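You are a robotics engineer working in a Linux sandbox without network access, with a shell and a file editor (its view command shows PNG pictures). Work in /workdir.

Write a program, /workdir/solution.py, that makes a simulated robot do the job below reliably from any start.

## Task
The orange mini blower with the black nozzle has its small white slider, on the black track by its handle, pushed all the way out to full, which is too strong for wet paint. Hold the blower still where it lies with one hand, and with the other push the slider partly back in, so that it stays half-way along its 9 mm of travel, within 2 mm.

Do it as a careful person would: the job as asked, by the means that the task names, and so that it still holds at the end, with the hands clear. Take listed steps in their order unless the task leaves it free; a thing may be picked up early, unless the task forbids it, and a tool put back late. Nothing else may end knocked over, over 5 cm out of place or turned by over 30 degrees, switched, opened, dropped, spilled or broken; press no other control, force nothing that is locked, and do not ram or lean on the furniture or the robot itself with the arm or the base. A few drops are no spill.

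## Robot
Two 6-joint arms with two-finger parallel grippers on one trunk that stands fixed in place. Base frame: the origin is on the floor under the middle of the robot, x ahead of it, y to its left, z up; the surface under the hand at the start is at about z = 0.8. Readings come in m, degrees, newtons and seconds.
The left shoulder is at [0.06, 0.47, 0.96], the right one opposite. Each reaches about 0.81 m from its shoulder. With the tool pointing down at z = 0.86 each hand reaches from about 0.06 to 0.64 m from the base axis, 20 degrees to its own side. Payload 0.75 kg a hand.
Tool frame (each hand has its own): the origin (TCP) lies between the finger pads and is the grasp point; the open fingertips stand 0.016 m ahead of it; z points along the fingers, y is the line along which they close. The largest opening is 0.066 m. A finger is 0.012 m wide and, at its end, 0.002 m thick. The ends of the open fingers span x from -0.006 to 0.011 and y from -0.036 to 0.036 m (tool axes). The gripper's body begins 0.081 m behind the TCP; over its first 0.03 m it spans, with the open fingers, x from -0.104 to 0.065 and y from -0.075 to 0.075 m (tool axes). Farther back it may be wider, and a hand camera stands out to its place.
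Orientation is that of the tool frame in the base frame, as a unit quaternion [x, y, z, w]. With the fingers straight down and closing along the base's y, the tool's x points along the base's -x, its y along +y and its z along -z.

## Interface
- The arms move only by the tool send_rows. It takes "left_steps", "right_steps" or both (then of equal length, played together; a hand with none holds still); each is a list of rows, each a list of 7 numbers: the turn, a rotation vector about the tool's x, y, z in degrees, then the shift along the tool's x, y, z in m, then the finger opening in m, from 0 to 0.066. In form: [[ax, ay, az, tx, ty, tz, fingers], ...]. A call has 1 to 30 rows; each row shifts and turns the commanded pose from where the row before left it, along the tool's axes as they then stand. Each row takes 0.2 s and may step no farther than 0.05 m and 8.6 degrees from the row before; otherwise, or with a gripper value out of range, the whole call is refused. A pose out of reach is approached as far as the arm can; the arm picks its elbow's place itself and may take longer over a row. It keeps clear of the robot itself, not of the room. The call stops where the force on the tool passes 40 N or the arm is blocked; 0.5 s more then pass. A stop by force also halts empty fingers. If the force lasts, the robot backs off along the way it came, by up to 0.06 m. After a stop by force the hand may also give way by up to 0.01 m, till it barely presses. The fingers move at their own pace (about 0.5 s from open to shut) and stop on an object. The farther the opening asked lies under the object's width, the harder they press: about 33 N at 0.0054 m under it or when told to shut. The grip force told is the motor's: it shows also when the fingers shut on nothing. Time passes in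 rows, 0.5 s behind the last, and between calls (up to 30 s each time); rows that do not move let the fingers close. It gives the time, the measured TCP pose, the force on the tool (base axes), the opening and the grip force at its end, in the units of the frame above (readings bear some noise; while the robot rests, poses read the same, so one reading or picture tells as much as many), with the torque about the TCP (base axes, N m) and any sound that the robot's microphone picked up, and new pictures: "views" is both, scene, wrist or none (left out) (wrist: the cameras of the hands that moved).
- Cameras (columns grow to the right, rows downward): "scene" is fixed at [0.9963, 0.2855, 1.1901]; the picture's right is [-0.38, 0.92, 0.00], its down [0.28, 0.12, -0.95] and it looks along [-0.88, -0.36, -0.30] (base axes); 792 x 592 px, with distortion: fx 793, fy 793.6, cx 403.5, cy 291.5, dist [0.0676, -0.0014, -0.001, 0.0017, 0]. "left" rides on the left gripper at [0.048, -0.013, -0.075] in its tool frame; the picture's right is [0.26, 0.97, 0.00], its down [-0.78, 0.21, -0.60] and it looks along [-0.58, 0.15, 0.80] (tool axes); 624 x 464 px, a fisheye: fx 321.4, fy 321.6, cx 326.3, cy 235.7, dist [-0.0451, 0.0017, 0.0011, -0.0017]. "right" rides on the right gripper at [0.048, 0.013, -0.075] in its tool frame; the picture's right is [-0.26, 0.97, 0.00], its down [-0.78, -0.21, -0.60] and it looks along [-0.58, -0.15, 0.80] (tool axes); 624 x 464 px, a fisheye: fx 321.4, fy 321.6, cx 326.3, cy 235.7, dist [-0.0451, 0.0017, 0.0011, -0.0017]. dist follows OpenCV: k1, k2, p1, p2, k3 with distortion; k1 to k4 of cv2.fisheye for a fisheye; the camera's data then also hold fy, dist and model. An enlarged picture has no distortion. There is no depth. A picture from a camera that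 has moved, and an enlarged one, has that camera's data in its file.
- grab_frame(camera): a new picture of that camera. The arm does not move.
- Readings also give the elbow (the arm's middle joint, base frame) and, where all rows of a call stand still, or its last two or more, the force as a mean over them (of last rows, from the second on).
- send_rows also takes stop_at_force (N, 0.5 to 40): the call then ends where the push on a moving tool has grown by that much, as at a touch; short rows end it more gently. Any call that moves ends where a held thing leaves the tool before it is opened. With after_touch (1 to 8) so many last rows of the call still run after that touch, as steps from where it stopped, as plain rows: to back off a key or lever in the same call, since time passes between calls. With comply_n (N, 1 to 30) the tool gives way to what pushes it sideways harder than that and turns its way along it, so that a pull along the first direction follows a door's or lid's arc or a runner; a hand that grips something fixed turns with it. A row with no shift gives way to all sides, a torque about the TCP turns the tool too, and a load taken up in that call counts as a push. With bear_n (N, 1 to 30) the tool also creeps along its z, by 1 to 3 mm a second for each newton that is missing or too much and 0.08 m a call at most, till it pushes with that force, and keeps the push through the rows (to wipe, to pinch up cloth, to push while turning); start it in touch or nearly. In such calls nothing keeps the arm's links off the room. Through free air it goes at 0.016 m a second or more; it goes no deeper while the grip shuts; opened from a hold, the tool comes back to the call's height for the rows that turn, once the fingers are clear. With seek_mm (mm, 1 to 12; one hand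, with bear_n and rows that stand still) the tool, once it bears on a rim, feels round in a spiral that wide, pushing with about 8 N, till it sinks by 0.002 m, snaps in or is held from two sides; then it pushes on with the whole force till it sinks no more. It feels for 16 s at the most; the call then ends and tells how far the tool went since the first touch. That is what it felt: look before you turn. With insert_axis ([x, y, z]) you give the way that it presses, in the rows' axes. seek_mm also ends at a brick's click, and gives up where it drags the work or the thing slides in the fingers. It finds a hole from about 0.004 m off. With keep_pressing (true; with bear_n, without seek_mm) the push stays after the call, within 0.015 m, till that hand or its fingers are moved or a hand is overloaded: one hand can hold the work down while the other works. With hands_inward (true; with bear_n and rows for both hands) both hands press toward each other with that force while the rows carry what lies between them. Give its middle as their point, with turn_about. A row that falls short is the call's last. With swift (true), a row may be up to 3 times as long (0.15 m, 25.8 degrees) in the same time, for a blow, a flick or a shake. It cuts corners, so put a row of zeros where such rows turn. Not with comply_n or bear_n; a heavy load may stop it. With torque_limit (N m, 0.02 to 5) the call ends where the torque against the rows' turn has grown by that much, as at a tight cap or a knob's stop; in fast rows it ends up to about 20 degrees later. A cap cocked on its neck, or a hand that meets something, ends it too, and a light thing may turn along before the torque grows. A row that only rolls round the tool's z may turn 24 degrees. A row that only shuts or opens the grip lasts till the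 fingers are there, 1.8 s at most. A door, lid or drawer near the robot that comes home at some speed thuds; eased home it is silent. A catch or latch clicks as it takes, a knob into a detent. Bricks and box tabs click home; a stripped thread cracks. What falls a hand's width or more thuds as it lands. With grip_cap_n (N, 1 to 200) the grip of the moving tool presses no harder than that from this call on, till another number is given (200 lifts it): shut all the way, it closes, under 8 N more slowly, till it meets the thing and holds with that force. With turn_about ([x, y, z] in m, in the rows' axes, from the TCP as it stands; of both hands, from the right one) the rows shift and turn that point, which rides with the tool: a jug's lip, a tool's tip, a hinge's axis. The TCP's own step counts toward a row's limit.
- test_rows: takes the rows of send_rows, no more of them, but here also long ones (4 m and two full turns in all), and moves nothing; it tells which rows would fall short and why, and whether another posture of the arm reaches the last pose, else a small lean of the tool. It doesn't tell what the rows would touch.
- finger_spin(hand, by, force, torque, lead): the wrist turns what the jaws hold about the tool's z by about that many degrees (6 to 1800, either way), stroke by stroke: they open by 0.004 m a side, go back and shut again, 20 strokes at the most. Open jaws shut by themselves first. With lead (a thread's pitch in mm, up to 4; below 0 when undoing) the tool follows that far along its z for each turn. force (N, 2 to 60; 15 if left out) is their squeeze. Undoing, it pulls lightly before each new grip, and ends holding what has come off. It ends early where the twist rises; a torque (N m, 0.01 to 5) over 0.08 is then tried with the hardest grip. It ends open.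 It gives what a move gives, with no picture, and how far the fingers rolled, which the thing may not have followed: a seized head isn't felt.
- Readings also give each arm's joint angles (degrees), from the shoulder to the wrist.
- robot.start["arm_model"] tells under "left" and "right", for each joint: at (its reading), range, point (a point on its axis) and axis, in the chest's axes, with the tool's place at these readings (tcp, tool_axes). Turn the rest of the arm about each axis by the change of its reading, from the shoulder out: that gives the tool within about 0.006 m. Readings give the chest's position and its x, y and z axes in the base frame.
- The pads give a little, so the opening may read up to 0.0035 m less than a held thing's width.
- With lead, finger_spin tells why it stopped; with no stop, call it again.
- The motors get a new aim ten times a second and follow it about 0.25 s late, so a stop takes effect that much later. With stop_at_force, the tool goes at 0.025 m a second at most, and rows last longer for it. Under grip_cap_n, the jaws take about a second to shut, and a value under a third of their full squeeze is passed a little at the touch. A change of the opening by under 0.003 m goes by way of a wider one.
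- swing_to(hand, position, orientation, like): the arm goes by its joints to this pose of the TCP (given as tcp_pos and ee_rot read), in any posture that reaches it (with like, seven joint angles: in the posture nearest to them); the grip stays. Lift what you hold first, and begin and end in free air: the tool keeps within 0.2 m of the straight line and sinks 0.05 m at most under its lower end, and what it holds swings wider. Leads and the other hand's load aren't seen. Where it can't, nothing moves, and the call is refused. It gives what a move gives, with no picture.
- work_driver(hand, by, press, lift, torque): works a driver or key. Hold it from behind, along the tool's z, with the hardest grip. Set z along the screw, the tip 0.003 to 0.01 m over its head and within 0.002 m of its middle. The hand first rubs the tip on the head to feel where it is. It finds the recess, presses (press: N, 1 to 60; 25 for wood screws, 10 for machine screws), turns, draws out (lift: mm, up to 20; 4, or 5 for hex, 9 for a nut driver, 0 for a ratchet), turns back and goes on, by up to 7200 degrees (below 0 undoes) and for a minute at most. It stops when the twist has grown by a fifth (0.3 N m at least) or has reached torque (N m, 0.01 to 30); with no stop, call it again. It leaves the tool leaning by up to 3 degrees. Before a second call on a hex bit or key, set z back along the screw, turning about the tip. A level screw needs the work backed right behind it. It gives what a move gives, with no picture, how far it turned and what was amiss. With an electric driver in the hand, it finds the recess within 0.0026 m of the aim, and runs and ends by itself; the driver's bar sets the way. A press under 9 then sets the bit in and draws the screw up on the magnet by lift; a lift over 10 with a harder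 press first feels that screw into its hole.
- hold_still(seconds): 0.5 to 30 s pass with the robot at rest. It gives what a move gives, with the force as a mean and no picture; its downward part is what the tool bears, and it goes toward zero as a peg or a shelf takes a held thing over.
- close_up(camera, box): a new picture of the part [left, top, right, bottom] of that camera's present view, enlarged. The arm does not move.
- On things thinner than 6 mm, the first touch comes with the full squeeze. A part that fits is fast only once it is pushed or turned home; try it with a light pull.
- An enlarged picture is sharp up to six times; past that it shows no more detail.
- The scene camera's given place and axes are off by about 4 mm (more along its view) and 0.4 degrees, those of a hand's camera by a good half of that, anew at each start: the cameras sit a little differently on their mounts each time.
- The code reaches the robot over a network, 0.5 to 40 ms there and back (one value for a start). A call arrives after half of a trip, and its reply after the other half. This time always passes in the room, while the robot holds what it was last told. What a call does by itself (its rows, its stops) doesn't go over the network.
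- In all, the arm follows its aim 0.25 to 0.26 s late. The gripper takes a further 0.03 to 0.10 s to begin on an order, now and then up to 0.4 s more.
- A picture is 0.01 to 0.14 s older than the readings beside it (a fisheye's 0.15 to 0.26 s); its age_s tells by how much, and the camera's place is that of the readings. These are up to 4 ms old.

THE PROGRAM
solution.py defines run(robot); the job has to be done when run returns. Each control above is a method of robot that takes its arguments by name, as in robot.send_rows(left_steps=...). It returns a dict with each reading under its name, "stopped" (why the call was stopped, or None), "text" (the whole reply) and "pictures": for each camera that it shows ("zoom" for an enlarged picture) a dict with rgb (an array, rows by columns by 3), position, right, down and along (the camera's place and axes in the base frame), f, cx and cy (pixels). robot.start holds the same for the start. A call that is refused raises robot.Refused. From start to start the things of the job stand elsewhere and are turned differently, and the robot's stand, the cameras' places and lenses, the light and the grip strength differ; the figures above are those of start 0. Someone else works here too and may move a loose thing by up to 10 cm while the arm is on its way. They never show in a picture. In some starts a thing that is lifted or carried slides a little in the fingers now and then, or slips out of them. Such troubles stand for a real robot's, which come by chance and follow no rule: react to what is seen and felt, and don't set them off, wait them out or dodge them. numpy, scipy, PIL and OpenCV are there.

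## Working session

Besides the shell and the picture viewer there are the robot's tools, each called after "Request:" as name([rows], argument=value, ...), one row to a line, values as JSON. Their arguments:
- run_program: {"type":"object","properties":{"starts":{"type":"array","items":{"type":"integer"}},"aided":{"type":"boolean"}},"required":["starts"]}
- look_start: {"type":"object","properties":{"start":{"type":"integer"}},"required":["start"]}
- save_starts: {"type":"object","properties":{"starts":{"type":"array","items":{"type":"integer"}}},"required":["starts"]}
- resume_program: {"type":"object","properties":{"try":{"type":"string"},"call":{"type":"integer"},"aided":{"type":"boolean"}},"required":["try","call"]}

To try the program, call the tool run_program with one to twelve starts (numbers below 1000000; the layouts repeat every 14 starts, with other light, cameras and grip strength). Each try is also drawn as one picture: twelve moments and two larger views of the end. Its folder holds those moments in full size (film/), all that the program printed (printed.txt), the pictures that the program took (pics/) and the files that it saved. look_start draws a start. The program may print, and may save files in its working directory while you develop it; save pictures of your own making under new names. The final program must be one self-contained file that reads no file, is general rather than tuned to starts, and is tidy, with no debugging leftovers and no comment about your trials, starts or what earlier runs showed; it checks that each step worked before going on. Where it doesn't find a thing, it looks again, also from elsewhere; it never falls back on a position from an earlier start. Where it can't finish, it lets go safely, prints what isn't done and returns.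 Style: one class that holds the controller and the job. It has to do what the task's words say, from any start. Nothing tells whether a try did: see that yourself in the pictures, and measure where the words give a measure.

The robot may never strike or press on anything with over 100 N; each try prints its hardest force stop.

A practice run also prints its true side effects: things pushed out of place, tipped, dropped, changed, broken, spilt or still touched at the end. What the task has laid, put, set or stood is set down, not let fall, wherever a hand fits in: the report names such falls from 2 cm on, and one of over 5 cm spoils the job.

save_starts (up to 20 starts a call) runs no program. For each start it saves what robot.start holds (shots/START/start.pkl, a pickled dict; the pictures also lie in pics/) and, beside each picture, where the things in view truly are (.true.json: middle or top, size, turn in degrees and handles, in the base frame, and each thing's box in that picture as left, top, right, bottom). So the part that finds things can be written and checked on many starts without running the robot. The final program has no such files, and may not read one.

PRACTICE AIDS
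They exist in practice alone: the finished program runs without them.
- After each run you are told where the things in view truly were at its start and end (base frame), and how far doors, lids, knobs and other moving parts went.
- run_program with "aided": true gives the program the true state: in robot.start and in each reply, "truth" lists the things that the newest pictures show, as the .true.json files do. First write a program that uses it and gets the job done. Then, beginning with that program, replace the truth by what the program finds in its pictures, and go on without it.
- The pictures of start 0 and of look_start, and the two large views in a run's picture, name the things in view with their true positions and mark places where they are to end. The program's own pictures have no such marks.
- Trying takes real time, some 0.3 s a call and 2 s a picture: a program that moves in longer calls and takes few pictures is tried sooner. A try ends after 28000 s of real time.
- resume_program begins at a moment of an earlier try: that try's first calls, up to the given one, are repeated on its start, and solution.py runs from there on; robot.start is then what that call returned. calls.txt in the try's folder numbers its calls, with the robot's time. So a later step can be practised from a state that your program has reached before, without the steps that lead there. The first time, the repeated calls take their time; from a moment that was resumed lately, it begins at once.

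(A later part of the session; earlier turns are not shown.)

Request:
run_program(starts=[140000,150235,160470,170705,180940,191175,201410,211645,221880,232115,242350,252585], aided=false)

```text
start 140000: the program ran to its end; ended at 89 s after 73 calls; force stops 0; side effects: none; picture: runs/022_start140000/film.png
truly, at the start (base frame, m): mini blower middle [0.472, 0.013, 0.824], turned 79.0 degrees; blower switch middle [0.456, 0.075, 0.843], slid to 0.009 (shut 0.0, open 0.009); wet coaster middle [0.595, 0.255, 0.863], turned 110.0 degrees; blower cord middle [0.513, 0.242, 0.808]; wet coaster middle [0.585, 0.385, 0.863], turned 70.0 degrees; yoghurt pot middle [0.595, 0.255, 0.83], turned 30.0 degrees; yoghurt pot middle [0.585, 0.385, 0.83], turned 30.0 degrees; yoghurt pot middle [0.557, -0.278, 0.83], turned 170.0 degrees; oval painting middle [0.622, -0.268, 0.863], turned -105.0 degrees; mouth tube middle [0.621, 0.071, 0.811], turned -86.0 degrees; yoghurt pot middle [0.656, -0.166, 0.83], turned -70.0 degrees; blower plug middle [0.532, 0.59, 0.845], turned -90.0 degrees; spinner plug middle [0.625, 0.59, 0.845], turned -90.0 degrees; spinner knob middle [0.743, 0.465, 0.844], turned to 0.0 degrees (shut 0.0, open 90.0)
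truly, at the end (base frame, m): mini blower middle [0.472, 0.013, 0.824], turned 80.0 degrees; blower switch middle [0.455, 0.07, 0.843], slid to 0.0048 (shut 0.0, open 0.009); blower cord middle [0.513, 0.242, 0.808]; wet coaster middle [0.595, 0.255, 0.863], turned 110.0 degrees; yoghurt pot middle [0.557, -0.278, 0.83], turned 170.0 degrees; yoghurt pot middle [0.595, 0.255, 0.83], turned 30.0 degrees; oval painting middle [0.622, -0.268, 0.863], turned -105.0 degrees; wet coaster middle [0.585, 0.385, 0.863], turned 70.0 degrees; yoghurt pot middle [0.656, -0.166, 0.83], turned -70.0 degrees; mouth tube middle [0.621, 0.071, 0.811], turned -86.0 degrees; yoghurt pot middle [0.585, 0.385, 0.83], turned 30.0 degrees
truly, parts that move: blower switch slides from 0 (shut) to 9 (open) mm: 9 at the start, 4.8 to 9 on the way, 4.8 at the end; spinner knob turns from 0 (shut) to 90 (open) degrees: 0 at the start, 0 to 0 on the way, 0 at the end
Done: the slider is 4.7 mm out; half-way is 4.5 mm.

start 150235: the program ran to its end; ended at 94 s after 75 calls; force stops 0; side effects: none; picture: runs/022_start150235/film.png
truly, at the start (base frame, m): mini blower middle [0.434, -0.034, 0.824], turned 109.0 degrees; blower switch middle [0.389, 0.012, 0.843], slid to 0.009 (shut 0.0, open 0.009); blower cord middle [0.496, 0.197, 0.806]; yoghurt pot middle [0.557, -0.328, 0.83], turned 170.0 degrees; wet coaster middle [0.595, 0.205, 0.863], turned 110.0 degrees; oval painting middle [0.622, -0.318, 0.863], turned -105.0 degrees; yoghurt pot middle [0.595, 0.205, 0.83], turned 30.0 degrees; yoghurt pot middle [0.656, -0.216, 0.83], turned -70.0 degrees; mouth tube middle [0.621, 0.021, 0.811], turned -86.0 degrees; wet coaster middle [0.585, 0.335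, 0.863], turned 70.0 degrees; yoghurt pot middle [0.585, 0.335, 0.83], turned 30.0 degrees
truly, at the end (base frame, m): mini blower middle [0.435, -0.033, 0.824], turned 109.0 degrees; blower switch middle [0.392, 0.008, 0.843], slid to 0.0047 (shut 0.0, open 0.009); blower cord middle [0.496, 0.196, 0.806]; wet coaster middle [0.595, 0.205, 0.863], turned 110.0 degrees; yoghurt pot middle [0.557, -0.328, 0.83], turned 170.0 degrees; yoghurt pot middle [0.595, 0.205, 0.83], turned 30.0 degrees; wet coaster middle [0.585, 0.335, 0.863], turned 70.0 degrees; oval painting middle [0.622, -0.318, 0.863], turned -105.0 degrees; yoghurt pot middle [0.585, 0.335, 0.83], turned 30.0 degrees; yoghurt pot middle [0.656, -0.216, 0.83], turned -70.0 degrees; mouth tube middle [0.621, 0.021, 0.811], turned -86.0 degrees
truly, parts that move: blower switch slides from 0 (shut) to 9 (open) mm: 9 at the start, 4.7 to 9 on the way, 4.7 at the end
Done: the slider is 4.7 mm out; half-way is 4.5 mm.

start 160470: the program ran to its end; ended at 91 s after 85 calls; force stops 0; side effects: none; picture: runs/022_start160470/film.png
truly, at the start (base frame, m): mini blower middle [0.424, -0.047, 0.824], turned 177.0 degrees; blower switch middle [0.365, -0.072, 0.844], slid to 0.009 (shut 0.0, open 0.009); blower cord middle [0.452, 0.224, 0.807]; wet coaster middle [0.595, 0.205, 0.863], turned 110.0 degrees; yoghurt pot middle [0.595, 0.205, 0.83], turned 30.0 degrees; mouth tube middle [0.621, 0.021, 0.811], turned -86.0 degrees; wet coaster middle [0.585, 0.335, 0.863], turned 70.0 degrees; yoghurt pot middle [0.557, -0.328, 0.83], turned 170.0 degrees; yoghurt pot middle [0.585, 0.335, 0.83], turned 30.0 degrees; oval painting middle [0.622, -0.318, 0.863],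 turned -105.0 degrees; yoghurt pot middle [0.656, -0.216, 0.83], turned -70.0 degrees
truly, at the end (base frame, m): mini blower middle [0.425, -0.048, 0.824], turned 177.0 degrees; blower switch middle [0.371, -0.072, 0.844], slid to 0.0045 (shut 0.0, open 0.009); blower cord middle [0.453, 0.224, 0.807]; wet coaster middle [0.595, 0.205, 0.863], turned 110.0 degrees; yoghurt pot middle [0.557, -0.328, 0.83], turned 170.0 degrees; yoghurt pot middle [0.595, 0.205, 0.83], turned 30.0 degrees; wet coaster middle [0.585, 0.335, 0.863], turned 70.0 degrees; oval painting middle [0.622, -0.318, 0.863], turned -105.0 degrees; yoghurt pot middle [0.585, 0.335, 0.83], turned 30.0 degrees; yoghurt pot middle [0.656, -0.216, 0.83], turned -70.0 degrees; mouth tube middle [0.621, 0.021, 0.811], turned -86.0 degrees
truly, parts that move: blower switch slides from 0 (shut) to 9 (open) mm: 9 at the start, 4.5 to 9 on the way, 4.5 at the end
Done: the slider is 4.5 mm out; half-way is 4.5 mm.

start 170705: the program ran to its end; ended at 96 s after 79 calls; force stops 0; side effects: none; picture: runs/022_start170705/film.png
truly, at the start (base frame, m): mini blower middle [0.45, -0.168, 0.824], turned 10.0 degrees; blower switch middle [0.503, -0.132, 0.843], slid to 0.009 (shut 0.0, open 0.009); blower cord middle [0.506, 0.114, 0.809]; yoghurt pot middle [0.557, -0.377, 0.83], turned 170.0 degrees; wet coaster middle [0.595, 0.155, 0.863], turned 110.0 degrees; yoghurt pot middle [0.595, 0.155, 0.83], turned 30.0 degrees; oval painting middle [0.622, -0.368, 0.863], turned -105.0 degrees; mouth tube middle [0.621, -0.028, 0.811], turned -86.0 degrees; yoghurt pot middle [0.656, -0.266, 0.83], turned -70.0 degrees; wet coaster middle [0.585, 0.285, 0.863],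 turned 70.0 degrees; yoghurt pot middle [0.585, 0.285, 0.83], turned 30.0 degrees
truly, at the end (base frame, m): mini blower middle [0.45, -0.169, 0.824], turned 8.0 degrees; blower switch middle [0.499, -0.135, 0.843], slid to 0.0044 (shut 0.0, open 0.009); blower cord middle [0.506, 0.114, 0.809]; wet coaster middle [0.595, 0.155, 0.863], turned 110.0 degrees; yoghurt pot middle [0.557, -0.377, 0.83], turned 170.0 degrees; yoghurt pot middle [0.595, 0.155, 0.83], turned 30.0 degrees; wet coaster middle [0.585, 0.285, 0.863], turned 70.0 degrees; oval painting middle [0.622, -0.368, 0.863], turned -105.0 degrees; yoghurt pot middle [0.585, 0.285, 0.83], turned 30.0 degrees; yoghurt pot middle [0.656, -0.266, 0.83], turned -70.0 degrees; mouth tube middle [0.621, -0.028, 0.811], turned -86.0 degrees; blower plug middle [0.532, 0.49, 0.845], turned -90.0 degrees
truly, parts that move: blower switch slides from 0 (shut) to 9 (open) mm: 9 at the start, 4.4 to 9 on the way, 4.4 at the end
Done: the slider is 4.6 mm out; half-way is 4.5 mm.

start 180940: the program ran to its end; ended at 95 s after 79 calls; force stops 0; side effects: none; picture: runs/022_start180940/film.png
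truly, at the start (base frame, m): mini blower middle [0.406, -0.127, 0.824], turned -21.0 degrees; blower switch middle [0.47, -0.122, 0.843], slid to 0.009 (shut 0.0, open 0.009); blower cord middle [0.498, 0.068, 0.807]; wet coaster middle [0.595, 0.105, 0.863], turned 110.0 degrees; yoghurt pot middle [0.595, 0.105, 0.83], turned 30.0 degrees; yoghurt pot middle [0.557, -0.428, 0.83], turned 170.0 degrees; oval painting middle [0.622, -0.418, 0.863], turned -105.0 degrees; wet coaster middle [0.585, 0.235, 0.863], turned 70.0 degrees; mouth tube middle [0.621, -0.079, 0.811], turned -86.0 degrees; yoghurt pot middle [0.585, 0.235, 0.83], turned 30.0 degrees; yoghurt pot middle [0.656, -0.316, 0.83], turned -70.0 degrees; spare paint cup middle [0.556, -0.689, 0.824], turned -90.0 degrees
truly, at the end (base frame, m): mini blower middle [0.406, -0.128, 0.824], turned -20.0 degrees; blower switch middle [0.465, -0.12, 0.843], slid to 0.0043 (shut 0.0, open 0.009); blower cord middle [0.498, 0.068, 0.807]; wet coaster middle [0.595, 0.105, 0.863], turned 110.0 degrees; wet coaster middle [0.585, 0.235, 0.863], turned 70.0 degrees; yoghurt pot middle [0.595, 0.105, 0.83], turned 30.0 degrees; yoghurt pot middle [0.585, 0.235, 0.83], turned 30.0 degrees; yoghurt pot middle [0.557, -0.428, 0.83], turned 170.0 degrees; mouth tube middle [0.621, -0.079, 0.811], turned -86.0 degrees; yoghurt pot middle [0.656, -0.316, 0.83], turned -70.0 degrees; oval painting middle [0.622, -0.418, 0.863], turned -105.0 degrees
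truly, parts that move: blower switch slides from 0 (shut) to 9 (open) mm: 9 at the start, 4.3 to 9 on the way, 4.3 at the end
Done: the slider is 4.2 mm out; half-way is 4.5 mm.

start 191175: the program ran to its end; ended at 91 s after 77 calls; force stops 0; side effects: none; picture: runs/022_start191175/film.png
truly, at the start (base frame, m): mini blower middle [0.44, -0.101, 0.824], turned -126.0 degrees; blower switch middle [0.429, -0.164, 0.843], slid to 0.009 (shut 0.0, open 0.009); blower cord middle [0.509, 0.111, 0.807]; yoghurt pot middle [0.607, -0.378, 0.83], turned 170.0 degrees; oval painting middle [0.672, -0.368, 0.863], turned -105.0 degrees; wet coaster middle [0.645, 0.155, 0.863], turned 110.0 degrees; yoghurt pot middle [0.645, 0.155, 0.83], turned 30.0 degrees; mouth tube middle [0.671, -0.029, 0.811], turned -86.0 degrees; yoghurt pot middle [0.706, -0.266, 0.83], turned -70.0 degrees; wet coaster middle [0.635, 0.285, 0.863], turned 70.0 degrees; yoghurt pot middle [0.635, 0.285, 0.83], turned 30.0 degrees; cup of white paint middle [0.678, -0.636, 0.824], turned -50.0 degrees; cup of black paint middle [0.585, -0.745, 0.843], turned -90.0 degrees
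truly, at the end (base frame, m): mini blower middle [0.441, -0.102, 0.824], turned -127.0 degrees; blower switch middle [0.43, -0.162, 0.843], slid to 0.005 (shut 0.0, open 0.009); blower cord middle [0.509, 0.111, 0.807]; wet coaster middle [0.645, 0.155, 0.863], turned 110.0 degrees; yoghurt pot middle [0.607, -0.378, 0.83], turned 170.0 degrees; wet coaster middle [0.635, 0.285, 0.863], turned 70.0 degrees; yoghurt pot middle [0.645, 0.155, 0.83], turned 30.0 degrees; yoghurt pot middle [0.635, 0.285, 0.83], turned 30.0 degrees; oval painting middle [0.672, -0.368, 0.863], turned -105.0 degrees; yoghurt pot middle [0.706, -0.266, 0.83], turned -70.0 degrees; mouth tube middle [0.671, -0.029, 0.811], turned -86.0 degrees
truly, parts that move: blower switch slides from 0 (shut) to 9 (open) mm: 9 at the start, 5 to 9 on the way, 5 at the end
Done: the slider is 5.1 mm out; half-way is 4.5 mm.

start 201410: the program ran to its end; ended at 92 s after 75 calls; force stops 0; side effects: none; picture: runs/022_start201410/film.png
truly, at the start (base frame, m): mini blower middle [0.384, -0.076, 0.824], turned -94.0 degrees; blower switch middle [0.407, -0.136, 0.843], slid to 0.009 (shut 0.0, open 0.009); blower cord middle [0.498, 0.066, 0.807]; yoghurt pot middle [0.607, -0.428, 0.83], turned 170.0 degrees; wet coaster middle [0.645, 0.105, 0.863], turned 110.0 degrees; yoghurt pot middle [0.645, 0.105, 0.83], turned 30.0 degrees; oval painting middle [0.672, -0.418, 0.863], turned -105.0 degrees; wet coaster middle [0.635, 0.235, 0.863], turned 70.0 degrees; yoghurt pot middle [0.635, 0.235, 0.83], turned 30.0 degrees; yoghurt pot middle [0.706, -0.316, 0.83], turned -70.0 degrees; mouth tube middle [0.671, -0.079, 0.811], turned -86.0 degrees
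truly, at the end (base frame, m): mini blower middle [0.385, -0.077, 0.824], turned -94.0 degrees; blower switch middle [0.408, -0.132, 0.843], slid to 0.0042 (shut 0.0, open 0.009); blower cord middle [0.498, 0.066, 0.807]; wet coaster middle [0.635, 0.235, 0.863], turned 70.0 degrees; wet coaster middle [0.645, 0.105, 0.863], turned 110.0 degrees; yoghurt pot middle [0.635, 0.235, 0.83], turned 30.0 degrees; yoghurt pot middle [0.645, 0.105, 0.83], turned 30.0 degrees; yoghurt pot middle [0.607, -0.428, 0.83], turned 170.0 degrees; mouth tube middle [0.671, -0.079, 0.811], turned -86.0 degrees; blower plug middle [0.582, 0.44, 0.845], turned -90.0 degrees; oval painting middle [0.672, -0.418, 0.863], turned -105.0 degrees; yoghurt pot middle [0.706, -0.316, 0.83], turned -70.0 degrees
truly, parts that move: blower switch slides from 0 (shut) to 9 (open) mm: 9 at the start, 4.2 to 9 on the way, 4.2 at the end
Done: the slider is 4.2 mm out; half-way is 4.5 mm.

start 211645: the program ran to its end; ended at 101 s after 83 calls; force stops 0; side effects: none; picture: runs/022_start211645/film.png
truly, at the start (base frame, m): mini blower middle [0.441, -0.1, 0.824], turned 154.0 degrees; blower switch middle [0.377, -0.1, 0.843], slid to 0.009 (shut 0.0, open 0.009); blower cord middle [0.473, 0.207, 0.807]; wet coaster middle [0.595, 0.205, 0.863], turned 110.0 degrees; mouth tube middle [0.621, 0.021, 0.811], turned -86.0 degrees; yoghurt pot middle [0.595, 0.205, 0.83], turned 30.0 degrees; yoghurt pot middle [0.557, -0.328, 0.83], turned 170.0 degrees; oval painting middle [0.622, -0.318, 0.863], turned -105.0 degrees; wet coaster middle [0.585, 0.335, 0.863], turned 70.0 degrees; yoghurt pot middle [0.585, 0.335, 0.83], turned 30.0 degrees
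truly, at the end (base frame, m): mini blower middle [0.44, -0.1, 0.824], turned 154.0 degrees; blower switch middle [0.38, -0.102, 0.843], slid to 0.0038 (shut 0.0, open 0.009); blower cord middle [0.473, 0.207, 0.807]; yoghurt pot middle [0.557, -0.328, 0.83], turned 170.0 degrees; wet coaster middle [0.595, 0.205, 0.863], turned 110.0 degrees; yoghurt pot middle [0.595, 0.205, 0.83], turned 30.0 degrees; oval painting middle [0.622, -0.318, 0.863], turned -105.0 degrees; wet coaster middle [0.585, 0.335, 0.863], turned 70.0 degrees; yoghurt pot middle [0.656, -0.216, 0.83], turned -70.0 degrees; yoghurt pot middle [0.585, 0.335, 0.83], turned 30.0 degrees; mouth tube middle [0.621, 0.021, 0.811], turned -86.0 degrees
truly, parts that move: blower switch slides from 0 (shut) to 9 (open) mm: 9 at the start, 3.8 to 9 on the way, 3.8 at the end
Done: the slider is 3.9 mm out; half-way is 4.5 mm.

start 221880: the program ran to its end; ended at 91 s after 75 calls; force stops 0; side effects: none; picture: runs/022_start221880/film.png
truly, at the start (base frame, m): mini blower middle [0.415, -0.103, 0.824], turned -37.0 degrees; blower switch middle [0.478, -0.116, 0.843], slid to 0.009 (shut 0.0, open 0.009); yoghurt pot middle [0.607, -0.377, 0.83], turned 170.0 degrees; blower cord middle [0.528, 0.107, 0.807]; oval painting middle [0.672, -0.368, 0.863], turned -105.0 degrees; wet coaster middle [0.645, 0.155, 0.863], turned 110.0 degrees; yoghurt pot middle [0.645, 0.155, 0.83], turned 30.0 degrees
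truly, at the end (base frame, m): mini blower middle [0.415, -0.104, 0.824], turned -36.0 degrees; blower switch middle [0.475, -0.115, 0.843], slid to 0.0052 (shut 0.0, open 0.009); blower cord middle [0.528, 0.106, 0.807]; wet coaster middle [0.645, 0.155, 0.863], turned 110.0 degrees; yoghurt pot middle [0.607, -0.377, 0.83], turned 170.0 degrees; wet coaster middle [0.635, 0.285, 0.863], turned 70.0 degrees; yoghurt pot middle [0.645, 0.155, 0.83], turned 30.0 degrees; yoghurt pot middle [0.635, 0.285, 0.83], turned 30.0 degrees; oval painting middle [0.672, -0.368, 0.863], turned -105.0 degrees; yoghurt pot middle [0.706, -0.266, 0.83], turned -70.0 degrees; mouth tube middle [0.671, -0.028, 0.811], turned -86.0 degrees
truly, parts that move: blower switch slides from 0 (shut) to 9 (open) mm: 9 at the start, 5.2 to 9 on the way, 5.2 at the end
Done: the slider is 5.3 mm out; half-way is 4.5 mm.

start 232115: the program ran to its end; ended at 100 s after 83 calls; force stops 0; side effects: none; picture: runs/022_start232115/film.png
truly, at the start (base frame, m): mini blower middle [0.437, -0.171, 0.824], turned 123.0 degrees; blower switch middle [0.383, -0.137, 0.843], slid to 0.009 (shut 0.0, open 0.009); blower cord middle [0.492, 0.126, 0.806]; wet coaster middle [0.595, 0.155, 0.863], turned 110.0 degrees; yoghurt pot middle [0.595, 0.155, 0.83], turned 30.0 degrees; yoghurt pot middle [0.557, -0.377, 0.83], turned 170.0 degrees; mouth tube middle [0.621, -0.028, 0.811], turned -86.0 degrees; oval painting middle [0.622, -0.368, 0.863], turned -105.0 degrees; wet coaster middle [0.585, 0.285, 0.863], turned 70.0 degrees; yoghurt pot middle [0.585, 0.285, 0.83], turned 30.0 degrees
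truly, at the end (base frame, m): mini blower middle [0.436, -0.171, 0.824], turned 124.0 degrees; blower switch middle [0.384, -0.141, 0.843], slid to 0.0044 (shut 0.0, open 0.009); blower cord middle [0.492, 0.126, 0.806]; wet coaster middle [0.595, 0.155, 0.863], turned 110.0 degrees; yoghurt pot middle [0.557, -0.377, 0.83], turned 170.0 degrees; yoghurt pot middle [0.595, 0.155, 0.83], turned 30.0 degrees; wet coaster middle [0.585, 0.285, 0.863], turned 70.0 degrees; oval painting middle [0.622, -0.368, 0.863], turned -105.0 degrees; yoghurt pot middle [0.585, 0.285, 0.83], turned 30.0 degrees; yoghurt pot middle [0.656, -0.266, 0.83], turned -70.0 degrees; mouth tube middle [0.621, -0.028, 0.811], turned -86.0 degrees; blower plug middle [0.532, 0.49, 0.845], turned -90.0 degrees
truly, parts that move: blower switch slides from 0 (shut) to 9 (open) mm: 9 at the start, 4.4 to 9 on the way, 4.4 at the end
Done: the slider is 4.3 mm out; half-way is 4.5 mm.

start 242350: the program ran to its end; ended at 91 s after 73 calls; force stops 0; side effects: none; picture: runs/022_start242350/film.png
truly, at the start (base frame, m): mini blower middle [0.419, -0.009, 0.825], turned 34.0 degrees; blower switch middle [0.451, 0.046, 0.845], slid to 0.009 (shut 0.0, open 0.009); blower cord middle [0.502, 0.15, 0.807]; wet coaster middle [0.595, 0.155, 0.863], turned 110.0 degrees; wet coaster middle [0.585, 0.285, 0.863], turned 70.0 degrees; yoghurt pot middle [0.595, 0.155, 0.83], turned 30.0 degrees; mouth tube middle [0.621, -0.029, 0.811], turned -86.0 degrees; yoghurt pot middle [0.585, 0.285, 0.83], turned 30.0 degrees; yoghurt pot middle [0.557, -0.378, 0.83], turned 170.0 degrees; yoghurt pot middle [0.656, -0.266, 0.83], turned -70.0 degrees; oval painting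 middle [0.622, -0.368, 0.863], turned -105.0 degrees; blower plug middle [0.532, 0.49, 0.845], turned -90.0 degrees
truly, at the end (base frame, m): mini blower middle [0.417, -0.008, 0.825], turned 32.0 degrees; blower switch middle [0.448, 0.044, 0.845], slid to 0.0051 (shut 0.0, open 0.009); blower cord middle [0.502, 0.15, 0.806]; wet coaster middle [0.595, 0.155, 0.863], turned 110.0 degrees; wet coaster middle [0.585, 0.285, 0.863], turned 70.0 degrees; yoghurt pot middle [0.595, 0.155, 0.83], turned 30.0 degrees; yoghurt pot middle [0.585, 0.285, 0.83], turned 30.0 degrees; yoghurt pot middle [0.557, -0.378, 0.83], turned 170.0 degrees; oval painting middle [0.622, -0.368, 0.863], turned -105.0 degrees; yoghurt pot middle [0.656, -0.266, 0.83], turned -70.0 degrees; mouth tube middle [0.621, -0.029, 0.811], turned -86.0 degrees; blower plug middle [0.532, 0.49, 0.845], turned -90.0 degrees
truly, parts that move: blower switch slides from 0 (shut) to 9 (open) mm: 9 at the start, 5.1 to 9 on the way, 5.1 at the end; spinner knob turns from 0 (shut) to 90 (open) degrees: 0 at the start, 0 to 0 on the way, 0 at the end
Done: the slider is 5.1 mm out; half-way is 4.5 mm.

start 252585: the program ran to its end; ended at 81 s after 77 calls; force stops 0; side effects: none; picture: runs/022_start252585/film.png
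truly, at the start (base frame, m): mini blower middle [0.332, 0.024, 0.824], turned 54.0 degrees; blower switch middle [0.345, 0.087, 0.843], slid to 0.009 (shut 0.0, open 0.009); blower cord middle [0.47, 0.191, 0.806]; wet coaster middle [0.595, 0.205, 0.863], turned 110.0 degrees; wet coaster middle [0.585, 0.335, 0.863], turned 70.0 degrees; yoghurt pot middle [0.595, 0.205, 0.83], turned 30.0 degrees; yoghurt pot middle [0.585, 0.335, 0.83], turned 30.0 degrees; mouth tube middle [0.621, 0.022, 0.811], turned -86.0 degrees; yoghurt pot middle [0.557, -0.327, 0.83], turned 170.0 degrees; yoghurt pot middle [0.656, -0.216, 0.83], turned -70.0 degrees; oval painting middle [0.622, -0.318, 0.863], turned -105.0 degrees
truly, at the end (base frame, m): mini blower middle [0.333, 0.025, 0.824], turned 54.0 degrees; blower switch middle [0.342, 0.084, 0.843], slid to 0.0044 (shut 0.0, open 0.009); blower cord middle [0.47, 0.191, 0.806]; wet coaster middle [0.595, 0.205, 0.863], turned 110.0 degrees; yoghurt pot middle [0.595, 0.205, 0.83], turned 30.0 degrees; wet coaster middle [0.585, 0.335, 0.863], turned 70.0 degrees; yoghurt pot middle [0.557, -0.327, 0.83], turned 170.0 degrees; yoghurt pot middle [0.585, 0.335, 0.83], turned 30.0 degrees; oval painting middle [0.622, -0.318, 0.863], turned -105.0 degrees; yoghurt pot middle [0.656, -0.216, 0.83], turned -70.0 degrees; mouth tube middle [0.621, 0.022, 0.811], turned -86.0 degrees; blower plug middle [0.532, 0.54, 0.845], turned -90.0 degrees
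truly, parts that move: blower switch slides from 0 (shut) to 9 (open) mm: 9 at the start, 4.4 to 9 on the way, 4.4 at the end
Done: the slider is 4.3 mm out; half-way is 4.5 mm.
```

```bash
cd /workdir && cmp solution.py core.py && cmp solution.py runs/022_start252585/solution.py && echo "final file in place" && grep -nE "open\(|pickle|truth|import " solution.py
```

```text
final file in place
10:from collections import namedtuple
11:from itertools import product
12:from statistics import median_high
14:import cv2
15:import numpy as np
16:from numpy.linalg import inv, norm
17:from scipy import ndimage
18:from scipy.spatial import ConvexHull, KDTree
19:from scipy.spatial.transform import Rotation
```

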